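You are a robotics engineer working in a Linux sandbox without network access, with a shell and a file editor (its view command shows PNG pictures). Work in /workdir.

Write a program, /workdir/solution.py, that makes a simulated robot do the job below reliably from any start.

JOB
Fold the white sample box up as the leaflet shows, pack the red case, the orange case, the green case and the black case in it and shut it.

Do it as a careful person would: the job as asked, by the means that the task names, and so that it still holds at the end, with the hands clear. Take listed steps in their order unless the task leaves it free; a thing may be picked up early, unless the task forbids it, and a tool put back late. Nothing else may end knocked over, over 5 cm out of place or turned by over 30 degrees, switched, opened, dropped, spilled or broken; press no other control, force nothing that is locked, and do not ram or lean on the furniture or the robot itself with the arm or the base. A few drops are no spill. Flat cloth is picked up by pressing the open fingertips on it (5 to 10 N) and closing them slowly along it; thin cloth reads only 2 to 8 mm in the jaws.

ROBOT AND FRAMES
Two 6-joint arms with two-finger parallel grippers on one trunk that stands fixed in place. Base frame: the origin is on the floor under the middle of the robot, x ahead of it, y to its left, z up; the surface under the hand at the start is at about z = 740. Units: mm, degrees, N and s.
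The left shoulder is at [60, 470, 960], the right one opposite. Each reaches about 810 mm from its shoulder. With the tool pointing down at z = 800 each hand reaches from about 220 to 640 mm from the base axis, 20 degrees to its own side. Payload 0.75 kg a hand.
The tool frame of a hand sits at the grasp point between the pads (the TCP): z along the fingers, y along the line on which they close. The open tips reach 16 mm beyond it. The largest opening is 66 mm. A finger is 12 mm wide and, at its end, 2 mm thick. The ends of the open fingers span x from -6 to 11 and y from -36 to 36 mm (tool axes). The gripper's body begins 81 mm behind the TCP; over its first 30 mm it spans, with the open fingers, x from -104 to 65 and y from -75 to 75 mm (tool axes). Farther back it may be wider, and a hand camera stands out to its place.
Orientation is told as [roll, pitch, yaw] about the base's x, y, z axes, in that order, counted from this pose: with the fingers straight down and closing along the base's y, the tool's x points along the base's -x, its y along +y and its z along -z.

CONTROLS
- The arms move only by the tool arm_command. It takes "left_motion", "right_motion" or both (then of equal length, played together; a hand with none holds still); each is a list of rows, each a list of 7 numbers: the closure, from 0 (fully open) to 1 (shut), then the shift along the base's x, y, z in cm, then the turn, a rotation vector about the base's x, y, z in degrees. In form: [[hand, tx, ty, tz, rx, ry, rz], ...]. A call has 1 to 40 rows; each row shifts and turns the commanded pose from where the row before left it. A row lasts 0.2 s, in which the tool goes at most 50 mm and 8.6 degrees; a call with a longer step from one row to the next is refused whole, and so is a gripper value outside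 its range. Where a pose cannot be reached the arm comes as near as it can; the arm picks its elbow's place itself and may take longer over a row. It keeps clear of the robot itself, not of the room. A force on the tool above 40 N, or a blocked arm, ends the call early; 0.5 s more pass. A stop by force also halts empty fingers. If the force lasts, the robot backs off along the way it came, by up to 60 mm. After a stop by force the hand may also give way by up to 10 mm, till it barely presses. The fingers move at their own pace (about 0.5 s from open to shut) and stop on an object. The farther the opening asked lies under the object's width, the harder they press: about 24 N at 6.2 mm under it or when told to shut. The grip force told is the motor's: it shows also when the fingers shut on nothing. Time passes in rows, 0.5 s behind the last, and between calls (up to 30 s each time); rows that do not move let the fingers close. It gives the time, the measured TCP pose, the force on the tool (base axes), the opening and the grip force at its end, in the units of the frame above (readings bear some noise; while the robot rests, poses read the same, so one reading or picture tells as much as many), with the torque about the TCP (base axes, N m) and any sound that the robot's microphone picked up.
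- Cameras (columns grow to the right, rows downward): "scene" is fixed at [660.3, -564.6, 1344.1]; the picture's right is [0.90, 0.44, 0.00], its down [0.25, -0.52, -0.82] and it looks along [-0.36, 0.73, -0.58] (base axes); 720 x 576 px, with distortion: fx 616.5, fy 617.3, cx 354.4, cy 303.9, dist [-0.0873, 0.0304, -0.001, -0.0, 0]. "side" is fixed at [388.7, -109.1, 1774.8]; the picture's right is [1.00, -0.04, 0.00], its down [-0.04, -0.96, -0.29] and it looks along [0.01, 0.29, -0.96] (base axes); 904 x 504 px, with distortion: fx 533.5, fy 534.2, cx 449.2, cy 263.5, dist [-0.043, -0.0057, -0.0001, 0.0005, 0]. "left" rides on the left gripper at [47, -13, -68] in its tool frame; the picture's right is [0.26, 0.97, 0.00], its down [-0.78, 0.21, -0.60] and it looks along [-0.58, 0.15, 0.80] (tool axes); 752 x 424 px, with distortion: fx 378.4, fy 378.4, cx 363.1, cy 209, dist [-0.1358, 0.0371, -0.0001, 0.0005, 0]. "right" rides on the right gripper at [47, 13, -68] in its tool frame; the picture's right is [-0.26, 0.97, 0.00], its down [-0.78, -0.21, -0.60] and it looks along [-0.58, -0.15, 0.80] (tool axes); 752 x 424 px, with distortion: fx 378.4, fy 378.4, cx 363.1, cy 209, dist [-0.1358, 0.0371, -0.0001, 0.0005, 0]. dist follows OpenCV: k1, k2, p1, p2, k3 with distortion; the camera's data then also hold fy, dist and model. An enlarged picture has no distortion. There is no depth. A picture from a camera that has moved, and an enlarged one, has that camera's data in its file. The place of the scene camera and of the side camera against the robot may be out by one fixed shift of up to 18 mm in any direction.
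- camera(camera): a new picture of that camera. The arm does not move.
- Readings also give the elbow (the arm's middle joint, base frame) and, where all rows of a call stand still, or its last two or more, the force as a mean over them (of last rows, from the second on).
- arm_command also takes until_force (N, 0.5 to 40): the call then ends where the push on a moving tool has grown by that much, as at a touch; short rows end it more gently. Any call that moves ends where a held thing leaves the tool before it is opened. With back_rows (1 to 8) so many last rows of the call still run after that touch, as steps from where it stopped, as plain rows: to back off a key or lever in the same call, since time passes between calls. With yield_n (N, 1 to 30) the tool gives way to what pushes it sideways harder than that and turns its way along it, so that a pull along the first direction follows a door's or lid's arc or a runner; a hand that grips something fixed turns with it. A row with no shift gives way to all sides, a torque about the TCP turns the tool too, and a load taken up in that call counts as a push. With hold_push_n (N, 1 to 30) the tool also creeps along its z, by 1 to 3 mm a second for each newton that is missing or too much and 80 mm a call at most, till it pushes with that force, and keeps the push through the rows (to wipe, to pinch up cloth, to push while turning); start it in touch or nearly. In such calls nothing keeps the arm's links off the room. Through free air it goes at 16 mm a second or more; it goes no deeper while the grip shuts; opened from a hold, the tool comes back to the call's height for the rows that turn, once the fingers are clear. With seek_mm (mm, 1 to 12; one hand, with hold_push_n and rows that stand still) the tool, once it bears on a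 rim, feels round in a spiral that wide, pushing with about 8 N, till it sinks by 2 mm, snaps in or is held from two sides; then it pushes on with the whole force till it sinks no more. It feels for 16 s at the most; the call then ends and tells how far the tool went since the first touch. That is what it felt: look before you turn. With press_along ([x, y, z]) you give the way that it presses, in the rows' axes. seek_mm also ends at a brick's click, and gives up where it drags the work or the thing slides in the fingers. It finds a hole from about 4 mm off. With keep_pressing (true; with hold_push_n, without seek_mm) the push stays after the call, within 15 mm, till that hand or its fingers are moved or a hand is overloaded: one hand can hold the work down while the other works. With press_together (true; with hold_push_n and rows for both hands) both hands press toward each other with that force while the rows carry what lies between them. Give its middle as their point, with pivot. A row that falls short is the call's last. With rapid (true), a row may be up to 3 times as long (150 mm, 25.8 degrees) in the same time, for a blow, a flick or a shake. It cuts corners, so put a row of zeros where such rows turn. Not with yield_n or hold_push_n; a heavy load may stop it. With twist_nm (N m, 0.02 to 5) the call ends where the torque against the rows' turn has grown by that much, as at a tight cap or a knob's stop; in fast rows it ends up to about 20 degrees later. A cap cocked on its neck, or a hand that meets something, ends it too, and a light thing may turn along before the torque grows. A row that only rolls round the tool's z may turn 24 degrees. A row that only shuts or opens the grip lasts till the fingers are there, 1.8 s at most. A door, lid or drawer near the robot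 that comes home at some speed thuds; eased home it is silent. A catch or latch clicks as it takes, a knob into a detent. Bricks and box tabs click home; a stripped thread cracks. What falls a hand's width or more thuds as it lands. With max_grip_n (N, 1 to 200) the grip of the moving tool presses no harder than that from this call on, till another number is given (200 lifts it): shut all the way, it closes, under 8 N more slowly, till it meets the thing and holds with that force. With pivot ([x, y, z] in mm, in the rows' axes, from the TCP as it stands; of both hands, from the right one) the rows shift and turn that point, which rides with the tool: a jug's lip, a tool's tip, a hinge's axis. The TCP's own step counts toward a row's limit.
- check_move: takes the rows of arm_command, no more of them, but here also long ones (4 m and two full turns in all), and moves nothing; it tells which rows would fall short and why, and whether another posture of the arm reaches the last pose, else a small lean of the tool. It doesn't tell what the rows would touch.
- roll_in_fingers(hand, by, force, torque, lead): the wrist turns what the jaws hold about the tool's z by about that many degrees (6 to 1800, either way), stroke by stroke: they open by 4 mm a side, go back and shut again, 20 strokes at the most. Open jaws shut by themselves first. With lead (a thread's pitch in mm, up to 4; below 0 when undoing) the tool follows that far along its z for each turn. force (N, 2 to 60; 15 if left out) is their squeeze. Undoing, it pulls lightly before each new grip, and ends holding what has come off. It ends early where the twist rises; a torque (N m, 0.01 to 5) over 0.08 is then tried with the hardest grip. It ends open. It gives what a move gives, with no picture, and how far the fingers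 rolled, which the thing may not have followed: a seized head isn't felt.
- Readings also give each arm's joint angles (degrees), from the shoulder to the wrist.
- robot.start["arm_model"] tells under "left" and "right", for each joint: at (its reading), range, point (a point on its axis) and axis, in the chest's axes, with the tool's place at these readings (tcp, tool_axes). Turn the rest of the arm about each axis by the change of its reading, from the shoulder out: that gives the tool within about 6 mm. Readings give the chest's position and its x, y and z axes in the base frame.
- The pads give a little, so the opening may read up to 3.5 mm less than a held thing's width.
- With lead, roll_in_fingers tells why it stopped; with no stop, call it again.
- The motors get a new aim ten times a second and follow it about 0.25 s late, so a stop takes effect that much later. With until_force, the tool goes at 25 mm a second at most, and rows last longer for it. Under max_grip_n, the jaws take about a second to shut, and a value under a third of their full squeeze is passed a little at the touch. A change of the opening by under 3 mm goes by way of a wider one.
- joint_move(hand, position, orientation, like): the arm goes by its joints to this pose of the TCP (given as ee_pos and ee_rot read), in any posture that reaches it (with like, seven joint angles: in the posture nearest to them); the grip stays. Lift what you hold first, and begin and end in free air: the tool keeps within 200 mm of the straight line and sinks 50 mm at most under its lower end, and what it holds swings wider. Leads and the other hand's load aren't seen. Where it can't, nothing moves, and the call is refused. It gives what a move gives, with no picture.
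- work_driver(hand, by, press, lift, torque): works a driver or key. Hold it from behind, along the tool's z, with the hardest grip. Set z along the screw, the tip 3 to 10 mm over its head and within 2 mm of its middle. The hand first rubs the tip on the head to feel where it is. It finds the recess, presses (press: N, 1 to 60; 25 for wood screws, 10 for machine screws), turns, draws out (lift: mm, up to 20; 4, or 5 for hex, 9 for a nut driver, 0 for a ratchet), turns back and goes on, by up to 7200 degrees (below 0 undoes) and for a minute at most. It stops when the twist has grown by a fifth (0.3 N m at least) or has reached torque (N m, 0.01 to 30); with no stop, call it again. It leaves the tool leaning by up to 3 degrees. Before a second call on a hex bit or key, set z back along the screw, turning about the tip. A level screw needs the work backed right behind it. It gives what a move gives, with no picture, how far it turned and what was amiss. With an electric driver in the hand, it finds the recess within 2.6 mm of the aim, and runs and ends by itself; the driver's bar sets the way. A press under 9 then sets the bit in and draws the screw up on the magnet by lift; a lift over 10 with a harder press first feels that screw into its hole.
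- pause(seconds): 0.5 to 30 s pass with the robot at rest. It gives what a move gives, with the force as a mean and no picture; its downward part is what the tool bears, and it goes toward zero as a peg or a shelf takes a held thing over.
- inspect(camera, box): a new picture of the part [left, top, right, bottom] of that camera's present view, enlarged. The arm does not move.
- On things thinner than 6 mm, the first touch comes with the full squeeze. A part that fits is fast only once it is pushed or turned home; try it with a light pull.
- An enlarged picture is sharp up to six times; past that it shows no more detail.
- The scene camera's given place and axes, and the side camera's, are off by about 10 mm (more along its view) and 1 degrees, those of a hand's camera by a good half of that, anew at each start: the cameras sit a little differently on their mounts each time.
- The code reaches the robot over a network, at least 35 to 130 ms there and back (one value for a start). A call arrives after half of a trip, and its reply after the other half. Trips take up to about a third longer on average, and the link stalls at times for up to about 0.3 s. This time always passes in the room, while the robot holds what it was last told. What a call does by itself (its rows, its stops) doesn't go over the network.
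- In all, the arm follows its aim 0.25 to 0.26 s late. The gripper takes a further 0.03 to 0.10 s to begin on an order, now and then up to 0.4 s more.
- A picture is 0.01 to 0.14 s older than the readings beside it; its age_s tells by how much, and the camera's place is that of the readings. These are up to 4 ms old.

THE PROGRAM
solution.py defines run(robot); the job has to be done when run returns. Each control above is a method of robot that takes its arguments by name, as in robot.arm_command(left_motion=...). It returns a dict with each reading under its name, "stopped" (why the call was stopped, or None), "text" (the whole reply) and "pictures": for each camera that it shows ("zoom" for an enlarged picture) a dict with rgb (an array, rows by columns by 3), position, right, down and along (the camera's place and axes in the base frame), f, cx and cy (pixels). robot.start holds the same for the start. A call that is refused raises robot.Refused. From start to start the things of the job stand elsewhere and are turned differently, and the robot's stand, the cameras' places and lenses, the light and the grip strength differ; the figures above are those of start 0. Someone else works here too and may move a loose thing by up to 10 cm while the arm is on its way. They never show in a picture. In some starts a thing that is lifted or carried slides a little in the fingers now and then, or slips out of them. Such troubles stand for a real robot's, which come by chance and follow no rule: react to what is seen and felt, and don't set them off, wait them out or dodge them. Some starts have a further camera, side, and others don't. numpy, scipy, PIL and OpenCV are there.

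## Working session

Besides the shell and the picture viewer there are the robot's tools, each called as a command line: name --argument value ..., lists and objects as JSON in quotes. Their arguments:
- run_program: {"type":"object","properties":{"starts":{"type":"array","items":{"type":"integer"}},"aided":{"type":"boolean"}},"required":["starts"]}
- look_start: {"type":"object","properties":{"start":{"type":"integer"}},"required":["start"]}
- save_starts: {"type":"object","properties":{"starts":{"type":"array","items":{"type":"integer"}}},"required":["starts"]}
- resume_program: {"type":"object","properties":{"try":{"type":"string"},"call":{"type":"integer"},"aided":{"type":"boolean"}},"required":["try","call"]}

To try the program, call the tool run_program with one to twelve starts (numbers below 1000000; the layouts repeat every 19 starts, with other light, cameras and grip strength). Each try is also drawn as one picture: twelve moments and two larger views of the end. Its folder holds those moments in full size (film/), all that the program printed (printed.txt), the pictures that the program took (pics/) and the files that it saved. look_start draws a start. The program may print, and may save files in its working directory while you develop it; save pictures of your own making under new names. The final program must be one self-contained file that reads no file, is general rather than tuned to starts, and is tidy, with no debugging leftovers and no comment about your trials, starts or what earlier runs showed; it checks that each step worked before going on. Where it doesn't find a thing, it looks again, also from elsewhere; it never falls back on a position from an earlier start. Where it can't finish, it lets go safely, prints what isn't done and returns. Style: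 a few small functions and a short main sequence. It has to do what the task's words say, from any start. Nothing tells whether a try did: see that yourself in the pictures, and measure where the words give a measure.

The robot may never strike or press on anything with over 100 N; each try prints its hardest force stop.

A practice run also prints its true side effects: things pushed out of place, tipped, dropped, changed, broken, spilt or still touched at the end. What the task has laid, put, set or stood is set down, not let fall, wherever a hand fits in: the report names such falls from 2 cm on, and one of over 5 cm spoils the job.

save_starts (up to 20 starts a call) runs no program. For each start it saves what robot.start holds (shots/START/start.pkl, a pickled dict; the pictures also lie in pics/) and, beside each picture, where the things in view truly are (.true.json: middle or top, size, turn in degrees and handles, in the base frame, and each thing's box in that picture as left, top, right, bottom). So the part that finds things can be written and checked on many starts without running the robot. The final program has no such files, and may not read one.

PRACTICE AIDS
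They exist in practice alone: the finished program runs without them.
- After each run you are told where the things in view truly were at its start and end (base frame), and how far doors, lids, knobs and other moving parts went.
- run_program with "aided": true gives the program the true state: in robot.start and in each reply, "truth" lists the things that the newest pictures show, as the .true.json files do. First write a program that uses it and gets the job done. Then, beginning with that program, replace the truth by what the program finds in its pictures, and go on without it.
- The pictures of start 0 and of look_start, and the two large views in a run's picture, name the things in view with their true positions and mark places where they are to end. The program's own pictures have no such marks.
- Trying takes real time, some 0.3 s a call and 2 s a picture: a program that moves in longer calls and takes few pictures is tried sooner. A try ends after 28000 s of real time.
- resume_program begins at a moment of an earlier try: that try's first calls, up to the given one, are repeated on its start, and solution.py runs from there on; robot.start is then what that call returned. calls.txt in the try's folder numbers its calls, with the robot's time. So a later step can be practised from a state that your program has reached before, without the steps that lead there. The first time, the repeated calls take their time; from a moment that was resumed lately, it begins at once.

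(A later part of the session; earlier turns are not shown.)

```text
truly, at the start (base frame, mm): white sample box middle [404.0, 214.0, 741.0], turned 31.0 degrees; case middle [617.0, 96.0, 748.0], turned -80.0 degrees; white sample box inside top [403.0, 216.0, 743.0], turned 31.0 degrees; case middle [542.0, -77.0, 748.0], turned 33.0 degrees; case middle [657.0, -128.0, 748.0], turned 2.0 degrees; case middle [413.0, -58.0, 748.0], turned -4.0 degrees; white sample box right side middle [496.0, 271.0, 741.0], turned to 0.0 degrees (shut 90.0, open 0.0); white sample box right back ear middle [449.0, 347.0, 741.0], turned to 0.0 degrees (shut 90.0, open 0.0); white sample box back wall middle [356.0, 292.0, 741.0], turned to -0.0 degrees (shut 90.0, open 0.0); white sample box right front ear middle [544.0, 191.0, 741.0], turned to -0.0 degrees (shut 90.0, open 0.0); white sample box front wall middle [451.0, 137.0, 741.0], turned to -0.0 degrees (shut 90.0, open 0.0); box leaflet middle [628.0, 419.0, 873.0], turned -51.0 degrees; white sample box wall top middle [464.0, 116.0, 741.0], turned to -0.0 degrees (shut 90.0, open 0.0); white sample box left front ear middle [360.0, 79.0, 741.0], turned to -0.0 degrees (shut 90.0, open 0.0); white sample box right lid wing middle [394.0, 418.0, 741.0], turned to 0.0 degrees (shut 90.0, open 0.0); white sample box inner wall middle [477.0, 95.0, 741.0], turned to 0.0 degrees (shut 90.0, open 0.0)
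truly, at the end (base frame, mm): white sample box middle [382.0, 184.0, 742.0], turned 32.0 degrees; case middle [617.0, 96.0, 748.0], turned -80.0 degrees; white sample box inside top [381.0, 185.0, 743.0], turned 32.0 degrees; case middle [542.0, -77.0, 748.0], turned 33.0 degrees; case middle [657.0, -128.0, 748.0], turned 2.0 degrees; case middle [413.0, -58.0, 748.0], turned -4.0 degrees; white sample box left front ear middle [366.0, 76.0, 766.0], turned to 50.4 degrees (shut 90.0, open 0.0); white sample box left side middle [305.0, 136.0, 763.0], turned to 79.5 degrees (shut 90.0, open 0.0); white sample box inner wall middle [448.0, 77.0, 766.0], turned to 0.9 degrees (shut 90.0, open 0.0); white sample box left back ear middle [282.0, 212.0, 767.0], turned to 63.3 degrees (shut 90.0, open 0.0); white sample box front wall middle [430.0, 107.0, 742.0], turned to 0.3 degrees (shut 90.0, open 0.0); white sample box wall top middle [442.0, 87.0, 745.0], turned to 59.9 degrees (shut 90.0, open 0.0); white sample box right front ear middle [475.0, 153.0, 765.0], turned to 68.3 degrees (shut 90.0, open 0.0); white sample box right lid wing middle [370.0, 387.0, 742.0], turned to 0.2 degrees (shut 90.0, open 0.0); white sample box back wall middle [333.0, 261.0, 742.0], turned to -0.0 degrees (shut 90.0, open 0.0); white sample box right back ear middle [397.0, 283.0, 764.0], turned to 64.8 degrees (shut 90.0, open 0.0)
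truly, parts that move: white sample box right side turns from 90 (shut) to 0 (open) degrees: 0 at the start, -0.2 to 145.6 on the way, 86.4 at the end; white sample box right back ear turns from 90 (shut) to 0 (open) degrees: 0 at the start, -21.5 to 128.3 on the way, 64.8 at the end; white sample box back wall turns from 90 (shut) to 0 (open) degrees: -0 at the start, -0.6 to 0.5 on the way, -0 at the end; white sample box right front ear turns from 90 (shut) to 0 (open) degrees: -0 at the start, -21.1 to 129.1 on the way, 68.3 at the end; white sample box front wall turns from 90 (shut) to 0 (open) degrees: -0 at the start, -3 to 1.7 on the way, 0.3 at the end; white sample box wall top turns from 90 (shut) to 0 (open) degrees: -0 at the start, -0.1 to 141.9 on the way, 59.9 at the end; white sample box left front ear turns from 90 (shut) to 0 (open) degrees: -0 at the start, -12.2 to 128 on the way, 50.4 at the end; white sample box right lid wing turns from 90 (shut) to 0 (open) degrees: 0 at the start, 0 to 0.2 on the way, 0.2 at the end

start 51: the program ran to its end; ended at 722 s after 399 calls; force stops 2, the hardest at 40 N; side effects: none; picture: runs/064_start51/film.png
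truly, at the start (base frame, mm): white sample box middle [433.0, 68.0, 741.0], turned -3.0 degrees; case middle [297.0, -229.0, 748.0], turned 19.0 degrees; white sample box inside top [433.0, 70.0, 743.0], turned -3.0 degrees; case middle [434.0, -369.0, 748.0], turned 130.0 degrees; case middle [514.0, -236.0, 748.0], turned 159.0 degrees; case middle [422.0, -259.0, 748.0], turned -27.0 degrees; white sample box left front ear middle [321.0, -20.0, 741.0], turned to -0.0 degrees (shut 90.0, open 0.0); white sample box left side middle [325.0, 73.0, 741.0], turned to 0.0 degrees (shut 90.0, open 0.0); white sample box front wall middle [429.0, -23.0, 741.0], turned to -0.0 degrees (shut 90.0, open 0.0); white sample box wall top middle [428.0, -48.0, 741.0], turned to -0.0 degrees (shut 90.0, open 0.0); white sample box left back ear middle [330.0, 163.0, 741.0], turned to 0.0 degrees (shut 90.0, open 0.0); white sample box inner wall middle [427.0, -72.0, 741.0], turned to 0.0 degrees (shut 90.0, open 0.0); white sample box back wall middle [438.0, 159.0, 741.0], turned to -0.0 degrees (shut 90.0, open 0.0); white sample box left lid wing middle [344.0, 251.0, 741.0], turned to 0.0 degrees (shut 90.0, open 0.0); white sample box right front ear middle [537.0, -30.0, 741.0], turned to -0.0 degrees (shut 90.0, open 0.0); white sample box right side middle [541.0, 63.0, 741.0], turned to 0.0 degrees (shut 90.0, open 0.0)
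truly, at the end (base frame, mm): white sample box middle [380.0, 232.0, 742.0], turned 1.0 degrees; case middle [297.0, -229.0, 748.0], turned 19.0 degrees; white sample box inside top [380.0, 234.0, 743.0], turned 1.0 degrees; case middle [434.0, -369.0, 748.0], turned 130.0 degrees; case middle [514.0, -236.0, 748.0], turned 159.0 degrees; case middle [422.0, -259.0, 748.0], turned -27.0 degrees; white sample box left side middle [292.0, 231.0, 763.0], turned to 83.9 degrees (shut 90.0, open 0.0); white sample box left back ear middle [312.0, 309.0, 765.0], turned to 62.8 degrees (shut 90.0, open 0.0); white sample box left front ear middle [316.0, 153.0, 765.0], turned to 62.5 degrees (shut 90.0, open 0.0); white sample box back wall middle [379.0, 323.0, 742.0], turned to -0.0 degrees (shut 90.0, open 0.0); white sample box front wall middle [381.0, 142.0, 741.0], turned to -0.0 degrees (shut 90.0, open 0.0); white sample box right back ear middle [472.0, 315.0, 769.0], turned to 48.3 degrees (shut 90.0, open 0.0); white sample box inner wall middle [382.0, 103.0, 764.0], turned to 1.4 degrees (shut 90.0, open 0.0); white sample box wall top middle [382.0, 118.0, 744.0], turned to 51.2 degrees (shut 90.0, open 0.0); white sample box right side middle [484.0, 234.0, 755.0], turned to 37.1 degrees (shut 90.0, open 0.0); white sample box right front ear middle [471.0, 154.0, 773.0], turned to 58.6 degrees (shut 90.0, open 0.0)
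truly, parts that move: white sample box left front ear turns from 90 (shut) to 0 (open) degrees: -0 at the start, -20.4 to 123.7 on the way, 62.5 at the end; white sample box left side turns from 90 (shut) to 0 (open) degrees: 0 at the start, 0 to 143.3 on the way, 83.9 at the end; white sample box front wall turns from 90 (shut) to 0 (open) degrees: -0 at the start, -0.5 to 0.9 on the way, -0 at the end; white sample box wall top turns from 90 (shut) to 0 (open) degrees: -0 at the start, -0.1 to 98.2 on the way, 51.2 at the end; white sample box left back ear turns from 90 (shut) to 0 (open) degrees: 0 at the start, -20.4 to 124.5 on the way, 62.8 at the end; white sample box inner wall turns from 90 (shut) to 0 (open) degrees: 0 at the start, -0.7 to 15 on the way, 1.4 at the end; white sample box back wall turns from 90 (shut) to 0 (open) degrees: -0 at the start, -0.5 to 4.5 on the way, -0 at the end; white sample box left lid wing turns from 90 (shut) to 0 (open) degrees: 0 at the start, 0 to 0.3 on the way, 0.3 at the end

start 57: the program ran to its end; ended at 722 s after 494 calls; force stops 2, the hardest at 40 N; side effects: none; picture: runs/064_start57/film.png
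truly, at the start (base frame, mm): white sample box middle [357.0, 299.0, 741.0], turned 34.0 degrees; case middle [430.0, -50.0, 748.0], turned 120.0 degrees; white sample box inside top [356.0, 301.0, 743.0], turned 34.0 degrees; case middle [616.0, 78.0, 748.0], turned -78.0 degrees; case middle [488.0, -157.0, 748.0], turned 27.0 degrees; case middle [350.0, 34.0, 748.0], turned 108.0 degrees; box leaflet middle [552.0, 486.0, 873.0], turned -47.0 degrees; white sample box right side middle [446.0, 360.0, 741.0], turned to 0.0 degrees (shut 90.0, open 0.0); white sample box right front ear middle [498.0, 283.0, 741.0], turned to -0.0 degrees (shut 90.0, open 0.0); white sample box front wall middle [407.0, 224.0, 741.0], turned to -0.0 degrees (shut 90.0, open 0.0); white sample box right back ear middle [395.0, 434.0, 741.0], turned to 0.0 degrees (shut 90.0, open 0.0); white sample box wall top middle [421.0, 203.0, 741.0], turned to -0.0 degrees (shut 90.0, open 0.0); white sample box inner wall middle [435.0, 183.0, 741.0], turned to 0.0 degrees (shut 90.0, open 0.0); white sample box back wall middle [306.0, 374.0, 741.0], turned to -0.0 degrees (shut 90.0, open 0.0); white sample box left front ear middle [319.0, 162.0, 741.0], turned to -0.0 degrees (shut 90.0, open 0.0); white sample box left side middle [267.0, 238.0, 741.0], turned to 0.0 degrees (shut 90.0, open 0.0)
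truly, at the end (base frame, mm): white sample box middle [406.0, 170.0, 742.0], turned 33.0 degrees; case middle [430.0, -52.0, 748.0], turned 120.0 degrees; white sample box inside top [405.0, 172.0, 743.0], turned 33.0 degrees; case middle [616.0, 78.0, 748.0], turned -78.0 degrees; case middle [488.0, -157.0, 748.0], turned 27.0 degrees; case middle [341.0, 25.0, 748.0], turned 118.0 degrees; white sample box left side middle [330.0, 122.0, 763.0], turned to 82.5 degrees (shut 90.0, open 0.0); white sample box left front ear middle [393.0, 68.0, 766.0], turned to 60.7 degrees (shut 90.0, open 0.0); white sample box left back ear middle [309.0, 197.0, 766.0], turned to 69.0 degrees (shut 90.0, open 0.0); white sample box inner wall middle [469.0, 71.0, 773.0], turned to -1.4 degrees (shut 90.0, open 0.0); white sample box front wall middle [454.0, 94.0, 743.0], turned to 4.9 degrees (shut 90.0, open 0.0); white sample box wall top middle [466.0, 76.0, 749.0], turned to 74.9 degrees (shut 90.0, open 0.0); white sample box right front ear middle [501.0, 141.0, 766.0], turned to 66.9 degrees (shut 90.0, open 0.0); white sample box back wall middle [357.0, 247.0, 742.0], turned to 0.0 degrees (shut 90.0, open 0.0); white sample box lid flap middle [267.0, 387.0, 741.0], turned to 0.0 degrees (shut 90.0, open 0.0); white sample box right side middle [481.0, 219.0, 763.0], turned to 81.6 degrees (shut 90.0, open 0.0)
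truly, parts that move: white sample box right side turns from 90 (shut) to 0 (open) degrees: 0 at the start, 0 to 140.9 on the way, 81.6 at the end; white sample box right front ear turns from 90 (shut) to 0 (open) degrees: -0 at the start, -13.6 to 129.8 on the way, 66.9 at the end; white sample box front wall turns from 90 (shut) to 0 (open) degrees: -0 at the start, -0.5 to 17.2 on the way, 4.9 at the end; white sample box right back ear turns from 90 (shut) to 0 (open) degrees: 0 at the start, -13.6 to 124.6 on the way, 63.6 at the end; white sample box wall top turns from 90 (shut) to 0 (open) degrees: -0 at the start, -0.1 to 155.7 on the way, 74.9 at the end; white sample box inner wall turns from 90 (shut) to 0 (open) degrees: 0 at the start, -2.4 to 14.4 on the way, -1.4 at the end; white sample box back wall turns from 90 (shut) to 0 (open) degrees: -0 at the start, -0.5 to 0.3 on the way, 0 at the end; white sample box left front ear turns from 90 (shut) to 0 (open) degrees: -0 at the start, -11 to 119.1 on the way, 60.7 at the end

start 65: the program ran to its end; ended at 656 s after 357 calls; force stops 2, the hardest at 40 N; side effects: none; picture: runs/064_start65/film.png
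truly, at the start (base frame, mm): white sample box middle [315.0, 221.0, 741.0], turned 84.0 degrees; case middle [456.0, -56.0, 748.0], turned -167.0 degrees; white sample box inside top [313.0, 221.0, 743.0], turned 84.0 degrees; case middle [557.0, -127.0, 748.0], turned 60.0 degrees; case middle [374.0, 17.0, 748.0], turned -14.0 degrees; case middle [523.0, 92.0, 748.0], turned -31.0 degrees; white sample box left side middle [302.0, 113.0, 741.0], turned to 0.0 degrees (shut 90.0, open 0.0); white sample box left front ear middle [395.0, 103.0, 741.0], turned to -0.0 degrees (shut 90.0, open 0.0); white sample box back wall middle [224.0, 231.0, 741.0], turned to -0.0 degrees (shut 90.0, open 0.0); white sample box left back ear middle [213.0, 123.0, 741.0], turned to 0.0 degrees (shut 90.0, open 0.0); white sample box front wall middle [405.0, 210.0, 741.0], turned to -0.0 degrees (shut 90.0, open 0.0); white sample box wall top middle [430.0, 208.0, 741.0], turned to -0.0 degrees (shut 90.0, open 0.0); white sample box inner wall middle [454.0, 205.0, 741.0], turned to 0.0 degrees (shut 90.0, open 0.0); white sample box right side middle [327.0, 328.0, 741.0], turned to 0.0 degrees (shut 90.0, open 0.0); white sample box lid middle [139.0, 240.0, 741.0], turned to -0.0 degrees (shut 90.0, open 0.0); white sample box right back ear middle [237.0, 338.0, 741.0], turned to 0.0 degrees (shut 90.0, open 0.0)
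truly, at the end (base frame, mm): white sample box middle [332.0, 198.0, 741.0], turned 27.0 degrees; case middle [456.0, -56.0, 748.0], turned -167.0 degrees; white sample box inside top [331.0, 200.0, 743.0], turned 27.0 degrees; case middle [557.0, -127.0, 748.0], turned 60.0 degrees; case middle [361.0, 6.0, 748.0], turned -5.0 degrees; case middle [523.0, 84.0, 748.0], turned -23.0 degrees; white sample box right lid wing middle [339.0, 402.0, 742.0], turned to 0.1 degrees (shut 90.0, open 0.0); box leaflet middle [461.0, 547.0, 873.0], turned -42.0 degrees; white sample box right back ear middle [358.0, 296.0, 766.0], turned to 65.3 degrees (shut 90.0, open 0.0); white sample box lid middle [252.0, 356.0, 742.0], turned to -0.1 degrees (shut 90.0, open 0.0); white sample box lid flap middle [216.0, 428.0, 742.0], turned to 0.0 degrees (shut 90.0, open 0.0); white sample box back wall middle [291.0, 279.0, 742.0], turned to 0.1 degrees (shut 90.0, open 0.0); white sample box right side middle [412.0, 239.0, 763.0], turned to 82.6 degrees (shut 90.0, open 0.0); white sample box left back ear middle [235.0, 237.0, 766.0], turned to 58.9 degrees (shut 90.0, open 0.0); white sample box left lid wing middle [164.0, 314.0, 742.0], turned to 0.2 degrees (shut 90.0, open 0.0); white sample box left side middle [252.0, 158.0, 763.0], turned to 81.2 degrees (shut 90.0, open 0.0)
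truly, parts that move: white sample box left side turns from 90 (shut) to 0 (open) degrees: 0 at the start, 0 to 141.4 on the way, 81.2 at the end; white sample box left front ear turns from 90 (shut) to 0 (open) degrees: -0 at the start, -14.6 to 125.9 on the way, 50.3 at the end; white sample box back wall turns from 90 (shut) to 0 (open) degrees: -0 at the start, -0.4 to 0.6 on the way, 0.1 at the end; white sample box left back ear turns from 90 (shut) to 0 (open) degrees: 0 at the start, -14.6 to 117.5 on the way, 58.9 at the end; white sample box front wall turns from 90 (shut) to 0 (open) degrees: -0 at the start, -3.7 to 0.8 on the way, 0.1 at the end; white sample box wall top turns from 90 (shut) to 0 (open) degrees: -0 at the start, -0 to 66.7 on the way, 24.9 at the end; white sample box inner wall turns from 90 (shut) to 0 (open) degrees: 0 at the start, -4 to 14.8 on the way, -1.2 at the end; white sample box right side turns from 90 (shut) to 0 (open) degrees: 0 at the start, 0 to 139.2 on the way, 82.6 at the end
```

```bash
cd /workdir; ls; ls runs | tail -20; wc -l src/*; cat lg.py
```

```text
an.py
build.sh
c2.sh
cal13.pkl
cl.sh
dm.sh
exp.py
geo.py
last.sh
lg.py
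lib.py
mock.py
mont.py
pics
rect.py
runs
shots
solution.py
src
src_bak1
src_bak2
src_bak3
start0
t1.py
t2.py
t3.py
t4.py
t5.py
t6.py
t7.py
t8.py
top.py
v
062_start10
062_start37
063_start1
063_start10
063_start15
063_start18
063_start2
063_start37
064_start1
064_start10
064_start12
064_start15
064_start21
064_start23
064_start25
064_start36
064_start51
064_start56
064_start57
064_start65
   79 src/a_geo.py
  249 src/b_arm.py
  115 src/c_box.py
  366 src/d_see.py
   94 src/dev.py
   26 src/dev0.py
  188 src/e_fold.py
  295 src/f_steps.py
  152 src/g_pack.py
  102 src/h_lid.py
   26 src/kin0.py
  111 src/model0.py
 1803 total
"""compact log: lg.py rundir [from-regex] [to-regex]"""
import sys,re,os
L=open('runs/'+sys.argv[1]+'/log.txt').read().split('\n'); a=sys.argv[2] if len(sys.argv)>2 else ''; b=sys.argv[3] if len(sys.argv)>3 else 'zzzz'
V=os.environ.get('V'); on=False; prev={}; out=''
for l in L:
    m=re.match(r'\[(\d+) (\d+)s\] (.*)',l)
    if not m: continue
    t=re.sub(r'\s+',' ',m[3]).strip().replace('[ ','[').replace(' ]',']')
    on=on or re.search(a,t)
    if on and re.search(b,t): break
    k=re.match(r'(look \w+ [\d.]+|snap \w+|CHEAT.*\])(?: E\(.*?\))?(.*?)\|? ?T\((\S+) (\S+) \d+ y(\S+) t(\d+)\)(.*)',t)
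    if k:
        now=dict(x.split('=') for x in k[7].split()); now['P']='%s,%s,%s'%(k[3],k[4],k[5])
        ch=' '.join('%s=%s'%(n,v) for n,v in now.items() if n=='P' and v!=prev.get(n) or n!='P' and abs(float(v)-float(prev.get(n,0)))>2.5); prev.update({n:v for n,v in now.items() if n+'=' in ch})
        t=re.sub(r'look (\w\w)\w* 0?',r'\1',k[1])+k[2].rstrip()+(' t'+k[6] if k[6]!='0' else '')+(' '+ch if ch else '')
    if t.startswith('!! stopped') and 'force' in t: continue
    t=re.sub(r'the (left|right) arm was stopped in row (\d+).*limit.*',r'force r\2',t)
    if not V and re.match(r'land|held|part',t): continue
    if on: out+=('\n%s/%s '%(m[1],m[2]) if re.match(r'fold|ear|bring|carry|p5|ERR|END|station|anchor|lift|there|h0',t) else '; ')+t[:260]
print(out)
```

```bash
cd /workdir; cat src/a_geo.py src/b_arm.py src/c_box.py
```

```text
import functools
import itertools
import re

import cv2
import numpy as np
from scipy.optimize import linear_sum_assignment

X, Y, Z = np.eye(3)
DOWN = np.diag([-1., 1., -1.])


# ---------------------------------------------------------------- geometry
def turn(vector):
    """Rotation matrix of a rotation vector in degrees."""
    return cv2.Rodrigues(np.radians(np.asarray(vector, float)))[0]


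def turn_of(rotation):
    """Rotation vector in degrees of a rotation matrix."""
    return np.degrees(cv2.Rodrigues(np.ascontiguousarray(rotation))[0].ravel())


def frame(rotation=np.eye(3), origin=(0, 0, 0)):
    out = np.eye(4)
    out[:3, :3], out[:3, 3] = rotation, origin
    return out


def apply(pose, points):
    return np.asarray(points, float) @ pose[:3, :3].T + pose[:3, 3]


def about(point, vector):
    """Rigid turn by a rotation vector about a point."""
    rotation = turn(vector)
    return frame(rotation, point - rotation @ point)


def shifted(pose, shift):
    return frame(pose[:3, :3], pose[:3, 3] + shift)


def gap(a, b):
    """Shift and turn that lead from pose a to pose b."""
    return np.r_[b[:3, 3] - a[:3, 3], turn_of(b[:3, :3] @ a[:3, :3].T)]


def advance(pose, step):
    return frame(turn(step[3:]) @ pose[:3, :3], pose[:3, 3] + step[:3])


def unit(v):
    return v / (np.linalg.norm(v, axis=-1, keepdims=True) + 1e-12)


def wrap(angle):
    return (angle + 180) % 360 - 180


def sin(angle):
    return np.sin(np.radians(angle))


def cos(angle):
    return np.cos(np.radians(angle))


def heading(v):
    return np.degrees(np.arctan2(v[1], v[0]))


def hand_pose(point, along, across):
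    """Hand at a point, its fingers pointing along one direction and closing along another."""
    z = unit(np.asarray(along, float))
    y = unit(across - z * (z @ across))
    return frame(np.array([np.cross(y, z), y, z]).T, point)


# ---------------------------------------------------------------- arms
UPPER, FORE, HAND, KINK = 305.94, 300., 200., 11.31
OPEN = 66.
TABLE = 740.
CLEAR = TABLE + 95                          # fingertips this high pass over every fold of the open box
TIP = frame(origin=(2.7, 0, 16.5))          # middle of the fingertips' edges in the tool frame
LOW = np.array([-170, -95, 22, -168, 8, -168])
HIGH = np.array([170, 66, 170, 168, 121, 168])
SOFTNESS = np.array([.5, .17, .19, 1.5, .7, 1.5])      # degrees per N m
ARM_SIGMA = np.r_[.7, 1, 1, 2.5, 2.5, 2.5, .1, .2, 3, 3, 3, 7, 7, 12, .6, .6, .6]


def links(shoulder, q):
    """Joint points, joint axes and tool pose of an arm at joint angles q."""
    waist = turn(Z * q[0])
    fore = waist @ turn(Y * (q[1] + q[2]))
    rolled = fore @ turn(Z * q[3])
    tool = rolled @ turn(Y * q[4]) @ turn(Z * q[5])
    elbow = shoulder + UPPER * waist @ [sin(q[1] + KINK), 0, cos(q[1] + KINK)]
    wrist = elbow + FORE * fore[:, 2]
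    points = np.array([shoulder, shoulder, elbow, wrist, wrist, wrist])
    axes = np.array([Z, waist[:, 1], waist[:, 1], fore[:, 2], rolled[:, 1], tool[:, 2]])
    return points, axes, frame(tool, wrist + HAND * tool[:, 2])


def solve_joints(shoulder, tool):
    """Joint angles for a tool pose; beyond its reach the arm comes out straight."""
    w = tool[:3, 3] - HAND * tool[:3, 2] - shoulder
    d = np.clip(np.linalg.norm(w), 50, UPPER + FORE - .01)
    slope = heading([w[2], np.hypot(w[0], w[1])])
    upper = slope - np.degrees(np.arccos((UPPER ** 2 + d * d - FORE ** 2) / (2 * UPPER * d)))
    fore = slope + np.degrees(np.arccos((FORE ** 2 + d * d - UPPER ** 2) / (2 * FORE * d)))
    m = (turn(Z * heading(w)) @ turn(Y * fore)).T @ tool[:3, :3]
    return np.array([heading(w), upper - KINK, fore - upper + KINK, heading(m[:, 2]),
                     np.degrees(np.arccos(np.clip(m[2, 2], -1, 1))), heading([-m[2, 0], m[2, 1]])])


def weight_torques(q):
    """Rough torque of the arm's own weight about each joint."""
    points, axes, tool = links(np.zeros(3), q)
    masses = np.array([points[2], points[3], apply(tool, [-15, 0, -110])])
    carried = np.array([[0, 0, 0], [.9, .5, .8], [0, .5, .8], [0, 0, .8], [0, 0, .8], [0, 0, .8]])
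    lever = carried @ masses - carried.sum(1)[:, None] * points
    return np.einsum('ij,ij->i', axes, np.cross(lever, -Z)) / 100


def giving(shoulder, q, force):
    """How far each joint gives way when the fingertips push with this force."""
    points, axes, tool = links(shoulder, q)
    return SOFTNESS * (np.cross(axes, apply(tool, TIP[:3, 3]) - points) @ force) / 1000


class Failed(Exception):
    """A step of the job did not work."""


class Arm:
    """One arm: its calibrated fingertip pose, and moves that allow for sag and friction."""

    def __init__(self, robot, side, errors):
        self.robot, self.side, self.errors = robot, side, errors
        self.sign = 1 if side == 'left' else -1
        self.shoulder = np.array([60., 470. * self.sign, 960.])
        self.servo = np.array([[0, 0, .25, 0], [0, .2, .4, .1], [0, .15, .3, .08],
                               [0, .9, .35, 0], [0, .25, .35, 0], [0, .8, .35, 0]])
        self.servo_cov = np.array([np.diag([.3, g, .15, h]) ** 2 for g, h in
                                   [(0, 0), (.07, .03), (.1, .04), (.4, .1), (.3, .1), (.8, .1)]])
        self.read(robot.start)
        self.mount = np.linalg.inv(self.reading) @ camera_pose(robot.start['pictures'][side])
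        self.way, self.grip = np.zeros(6), OPEN
        self.resync()

    def read(self, reply):
        roll, pitch, yaw = reply[self.side + '_ee_rot']
        rotation = turn(Z * yaw) @ turn(Y * pitch) @ turn(X * roll) @ DOWN
        self.reading = frame(rotation, reply[self.side + '_ee_pos'])
        self.q = solve_joints(self.shoulder, self.reading)
        self.width = reply[self.side + '_gripper_width']
        self.squeeze = reply[self.side + '_gripper_force']
        self.force = np.array(reply[self.side + '_contact_force'])

    def resync(self):
        """Take the arm's aim to be the one that would hold it where it is."""
        self.way, self.goal, self.push = np.zeros(6), self.q, np.zeros(3)
        self.aim = links(self.shoulder, self.q - self.lag(self.q, self.way))[2]

    def true_tool(self, q, errors=None):
        e = self.errors if errors is None else errors
        bent = q + e[:6] + np.r_[0, e[6:8], 0, 0, 0] * weight_torques(q)
        return shifted(links(self.shoulder, bent)[2], e[8:11])

    def true_mount(self, errors=None):
        e = self.errors if errors is None else errors
        return self.mount @ frame(turn(e[14:17]), e[11:14])

    @property
    def tip(self):
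        return self.true_tool(self.q) @ TIP

    def joints_for(self, tip):
        e = self.errors
        q = solve_joints(self.shoulder, shifted(tip @ np.linalg.inv(TIP), -e[8:11])) - e[:6]
        return q - np.r_[0, e[6:8], 0, 0, 0] * weight_torques(q)

    def slack(self, tip):
        """How far in degrees the joints stay from their limits at this fingertip pose."""
        q = self.joints_for(tip)
        return min((q - LOW).min(), (HIGH - q).min())

    def stretch(self, tip):
        """Distance from the shoulder to the wrist at this fingertip pose."""
        return np.linalg.norm(apply(tip, -Z * (HAND + TIP[2, 3])) - self.shoulder)

    def viewing(self, pose, point, distance):
        """The pose, shifted so that the hand's camera sees a point from this far, just beyond the fingertips."""
        camera = pose @ np.linalg.inv(TIP) @ self.true_mount()
        pose = shifted(pose, point - camera[:3, 3] - distance * unit(camera[:3, 2] - .25 * camera[:3, 1]))
        return shifted(pose, Z * max(CLEAR - pose[2, 3], 0))

    def lag_terms(self, q, way):
        load = weight_torques(q)
        return np.c_[np.ones(6), load, -way, -way * abs(load)]

    def lag(self, q, way):
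        """How far each joint stays off its aim after moving the given way."""
        return (self.lag_terms(q, way) * self.servo).sum(1)

    def learn(self, moved):
        seen = wrap(self.q - solve_joints(self.shoulder, self.aim)) - self.lag(self.q, self.way)
        for j, h in enumerate(self.lag_terms(self.q, self.way)):
            if moved[j] and abs(seen[j]) < 2.5:
                cov = self.servo_cov[j] + np.diag([.08, 0, .03, 0]) ** 2
                gain = cov @ h / (h @ cov @ h + .15 ** 2)
                self.servo[j] += gain * seen[j]
                self.servo_cov[j] = cov - np.outer(gain, h @ cov)

    def rows_for(self, path, grips, pushes):
        """Command rows that carry the joints along a path, and the point of the path that each row aims at."""
        rows, aims, last = [], [], self.goal.copy()
        for k, (q, grip, push) in enumerate(zip(path, grips, pushes)):
            moving = abs(q - last) > .12
            self.way = np.where(moving, np.sign(q - last), self.way)
            last, give = np.where(moving, q, last), giving(self.shoulder, q, push)
            self.way[1:3] = np.where(abs(give) > .15, np.sign(give), self.way)[1:3]
            rows += self.rows_to(q - self.lag(q, self.way) + give, grip)
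            aims += [k] * (len(rows) - len(aims))
        self.goal, self.push = path[-1], pushes[-1]
        return rows, aims

    def rows_to(self, joints, grip):
        aim = links(self.shoulder, joints)[2]
        step, self.aim = gap(self.aim, aim), aim
        self.grip = grip
        count = int(max(np.linalg.norm(step[:3]) / 49, np.linalg.norm(step[3:]) / 8.4)) + 1
        row = np.r_[np.clip(1 - grip / OPEN, 0, 1), step[:3] / 10 / count, step[3:] / count]
        return [row.tolist()] * count

    def send(self, rows, **options):
        """Play the rows; gives the row at which something left the fingers, if it did."""
        for first in range(0, len(rows), 40):
            self.reply = self.robot.arm_command(**{self.side + '_motion': rows[first:first + 40]}, **options)
            self.read(self.reply)
            stop = self.reply['stopped']
            if stop:
                self.resync()
                if 'left the tool' not in stop:
                    raise Failed(f'the {self.side} arm was {stop}')
                row = re.search(r'row (\d+)', stop)
                return first + int(row[1]) - 1 if row else min(first + 40, len(rows)) - 1

    def follow(self, tips, grip=None, speed=100., push=(0, 0, 0), free=True, **options):
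        """Lead the fingertips through poses along straight lines, at about this many mm a second."""
        widths = np.broadcast_to(self.grip if grip is None else grip, len(tips))
        path, grips, pushes, force = [], [], [], self.push
        pose, width = self.true_tool(self.goal) @ TIP, self.grip if np.ndim(grip) else widths[0]
        for tip, end_width, end_force in zip(tips, widths, np.broadcast_to(push, (len(tips), 3))):
            step = gap(pose, tip)
            count = int(np.ceil(max(np.linalg.norm(step[:3]), 4 * np.linalg.norm(step[3:]), .1,
                                    np.linalg.norm(end_force - force), abs(end_width - width)) / (speed * .2)))
            for share in np.arange(1, count + 1) / count:
                path.append(self.joints_for(advance(pose, step * share)))
                grips.append(width + (end_width - width) * share)
                pushes.append(force + (end_force - force) * share)
            pose, width, force = tip, end_width, end_force
        self.run(path, grips, pushes, free and not np.any(pushes), **options)

    def run(self, path, grips, pushes, free, **options):
        if (np.array(path) < LOW - 4).any() or (np.array(path) > HIGH + 4).any():
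            raise Failed(f'the {self.side} arm cannot reach that far')
        before = self.q
        rows, aims = self.rows_for(path, grips, pushes)
        row = self.send(rows, **options)
        if row is not None:
            rest = max(aims[row], 1) if len(path) > 1 else 0
            self.run(path[rest:], grips[rest:], pushes[rest:], False, **options)
        elif free:
            recent = path[-1] - ([before] + path)[max(len(path) - 4, 0)]
            self.learn((recent * self.way > .4) & ((self.q - before) * self.way > .3))

    def swing(self, tip, grip=None, clear=CLEAR):
        """Go to a pose through free air: up over the box, across with all joints turning evenly, and down."""
        def above(pose):
            return self.joints_for(shifted(pose, Z * max(clear - pose[2, 3], 0) * far))

        here = self.true_tool(self.goal) @ TIP
        far = np.linalg.norm(gap(here, tip) * [1, 1, 0, 1, 1, 1]) > 22
        stops, path, grips = [self.goal, above(here), above(tip), self.joints_for(tip)], [], []
        for leg, (start, end) in enumerate(zip(stops, stops[1:])):
            travel = gap(links(self.shoulder, start)[2], links(self.shoulder, end)[2])
            count = np.ceil(max(np.linalg.norm(travel[:3]) / 36, abs(end - start).max() / 10,
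                                np.linalg.norm(travel[3:]) / 7.2, .1 * (leg == 1)) - .01)
            for share in np.arange(1, count + 1) / count:
                q = start + (end - start) * share
                pose = self.true_tool(q) @ TIP
                path.append(above(pose) if leg == 1 and pose[2, 3] < clear - 3 else q)
                grips.append(self.grip if grip is None or leg == 0 else grip)
        self.run(path, grips, np.zeros((len(path), 3)), True)

    def settle(self, tip, within=1.2, tries=4):
        """Correct what friction left over until the fingertips are at the pose."""
        goal = self.joints_for(tip)
        for _ in range(tries):
            left = gap(self.tip, tip)
            if np.linalg.norm(left[:3]) < within and np.linalg.norm(left[3:]) < 1.5:
                break
            short, aim = goal - self.q, solve_joints(self.shoulder, self.aim)
            moving = abs(short) > [.06, .07, .07, .2, .15, .4]
            way = np.where(moving, np.sign(short), self.way)
            reverse = self.lag(goal, self.way) - self.lag(goal, way)
            self.way, before = way, self.q
            self.send(self.rows_to(aim + short * moving + .8 * reverse, self.grip))
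            self.learn((self.q - before) * way > .3)
        self.goal = goal if abs(goal - self.q).max() < .5 else self.q

    def go(self, tip, grip=None, speed=120., within=1.2):
        self.follow([tip], grip, speed)
        self.settle(tip, within)

    def retreat(self):
        """Open the fingers where they are and rise."""
        self.follow([self.tip], min(self.width + 16, OPEN), free=False)
        self.follow([shifted(self.tip, Z * max(CLEAR - self.tip[2, 3], 5))], free=False)

    def park(self):
        pose = hand_pose((320, 420 * self.sign, 950), -Z, Y)
        if np.linalg.norm(gap(self.tip, pose)) > 30:
            self.swing(pose, OPEN)


# ---------------------------------------------------------------- the box: panels of the flat blank, in mm
# The box frame sits in the middle of the bottom: x across, y toward the lid, z up.
HALF = 1.5                                  # half the card's thickness


def mirror(points):
    return [(-x, y) for x, y in points][::-1]


def both(points):
    return points + mirror(points)


SIDE = [(86.5, -66), (129.3, -66), (129.3, 66), (86.5, 66)]
FRONT_EAR = [(90, -65.7), (90, -120.9), (117.3, -120.9), (127.1, -101.5), (127.1, -65.7)]
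BACK_EAR = [(127.1, 65.7), (127.1, 97), (117.3, 116.6), (90, 116.6), (90, 65.7)]
WING = [(81.8, 119.3), (88.5, 120.6), (95.5, 125.3), (102, 132), (110, 144.5), (116.4, 157.2), (116.4, 220.3),
        (81.8, 233.8)]
PANELS = {  # name: parent, point on the crease, axis of the crease, outline
    'bottom': (None, (0, 0), (0, 0), both([(86.5, -69), (86.5, 69)])),
    'side+': ('bottom', (86.5, 0), (0, -1), SIDE),
    'side-': ('bottom', (-86.5, 0), (0, 1), mirror(SIDE)),
    'front ear+': ('side+', (108, -65.7), (-1, 0), FRONT_EAR),
    'front ear-': ('side-', (-108, -65.7), (-1, 0), mirror(FRONT_EAR)),
    'back ear+': ('side+', (108, 65.7), (1, 0), BACK_EAR),
    'back ear-': ('side-', (-108, 65.7), (1, 0), mirror(BACK_EAR)),
    'front': ('bottom', (0, -69), (-1, 0), both([(87.7, -112.5), (87.7, -69)])),
    'rim': ('front', (0, -112.1), (-1, 0), both([(83, -118.8), (83.3, -112.1)])),
    'inner': ('rim', (0, -118.8), (-1, 0), both([(80.4, -159.2), (83, -118.8)])),
    'back': ('bottom', (0, 69), (1, 0), both([(86, 69), (86, 112.3)])),
    'lid': ('back', (0, 112.1), (1, 0), both([(82, 112.1), (82, 240)])),
    'wing+': ('lid', (81.8, 186), (0, -1), WING),
    'wing-': ('lid', (-81.8, 186), (0, 1), mirror(WING)),
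    'flap': ('lid', (0, 239.8), (1, 0), both([(77, 239.8), (64.7, 275.3)])),
}
NAMES = list(PANELS)
CUT_EDGES = {
    'side+': SIDE, 'front ear+': FRONT_EAR, 'back ear+': BACK_EAR, 'wing+': WING,
    'front': [(87.7, -112.5), (87.7, -74)],
    'inner': [(0, -159.2), (30, -159.2), (32, -162.3), (63, -162.3), (65, -159.2), (80.4, -159.2), (83, -119)],
    'back': [(86, 69), (86, 112.3)],
    'flap': [(77, 240.5), (64.7, 275.3), (0, 275.3)],
    'bottom': [(29, -64.7), (29, -59.4), (66, -59.4), (66, -64.7), (29, -64.7)],
}


def points_along(line, spacing):
    """Evenly spaced points on a polyline, each with the line's direction."""
    out = []
    for a, b in zip(np.array(line[:-1], float), np.array(line[1:], float)):
        count = int(round((np.linalg.norm(b - a) - 1.5) / spacing))
        out += [np.r_[a + (b - a) * (k + .5) / count, unit(b - a)] for k in range(count)]
    return out


def ancestry(name):
    return [] if name == 'bottom' else ancestry(PANELS[name][0]) + [name]


EDGES = np.array([np.r_[NAMES.index(panel), point] for name, line in CUT_EDGES.items()
                  for panel, cut in ((name, line), (name.replace('+', '-'), mirror(line)))
                  for point in points_along(cut, 3.)])
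CARRIED_BY = np.array([[crease in ancestry(name) for crease in NAMES[1:]] for name in NAMES])


def crease(name):
    """Point on a panel's crease and the crease's axis, in the flat blank."""
    return np.r_[PANELS[name][1], 0.], np.r_[PANELS[name][2], 0.]


def panel_frames(pose, angles):
    frames = [pose]
    for name, angle in zip(NAMES[1:], angles):
        point, axis = crease(name)
        frames.append(frames[NAMES.index(PANELS[name][0])] @ about(point, axis * angle))
    return np.array(frames)


def hidden(frames, eye, points, owners):
    """Which points some other panel hides from the eye."""
    out = np.zeros(len(points), bool)
    for k, name in enumerate(NAMES):
        back = np.linalg.inv(frames[k])
        e, p, outline = apply(back, eye), apply(back, points), np.array(PANELS[name][3])
        face = np.sign(e[2]) * HALF
        share = (e[2] - face) / (e[2] - p[:, 2] + 1e-9)
        offset = (e[:2] + share[:, None] * (p[:, :2] - e[:2]))[:, None] - outline
        side = unit(np.roll(outline, -1, 0) - outline)
        inside = (offset[..., 1] * side[:, 0] - offset[..., 0] * side[:, 1]).min(1) > -1
        out |= inside & (share > 0) & ((p[:, 2] - face) * np.sign(e[2]) < -.7) & (owners != k)
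    return out


def box_edges(frames, camera):
    """Visible points on the cut edges: panel, place, direction along the edge, direction off the card."""
    k, eye = EDGES[:, 0].astype(int), camera[:3, 3]
    face = HALF * np.sign(np.einsum('ij,ij->i', eye - frames[:, :3, 3], frames[:, :3, 2]))[k]
    points = np.einsum('nij,nj->ni', frames[k, :3, :3], np.c_[EDGES[:, 1:3], face]) + frames[k, :3, 3]
    along = np.einsum('nij,nj->ni', frames[k, :3, :2], EDGES[:, 3:5])
    outward = np.cross(along, frames[k, :3, 2])
    seen = ~hidden(frames, eye, points, k) & ((points - eye) @ camera[:3, 2] > 20)
    return k[seen], points[seen], along[seen], outward[seen]


def finger_edges(width):
    """Points on the fingers' outlines in the tool frame: place, direction along, direction into the finger."""
    near, far = np.array([7.7, .6, 16.5]), np.array([-2.3, 0, 16.5])
    lines = [([far, near - .6 * Y], 1., -Z + .3 * Y), ([near, near + [7.6, 18.8, -40]], 2., -X - Y),
             ([far, far + [-14.8, 4, -40]], 2., X + Y)]
    out = np.array([np.r_[p, inward] for line, spacing, inward in lines for p in points_along(line, spacing)])
    out[:, 1] += width / 2
    out = np.r_[out, out * np.tile([1, -1, 1], 3)]
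    return out[:, :3], out[:, 3:6], out[:, 6:]
```

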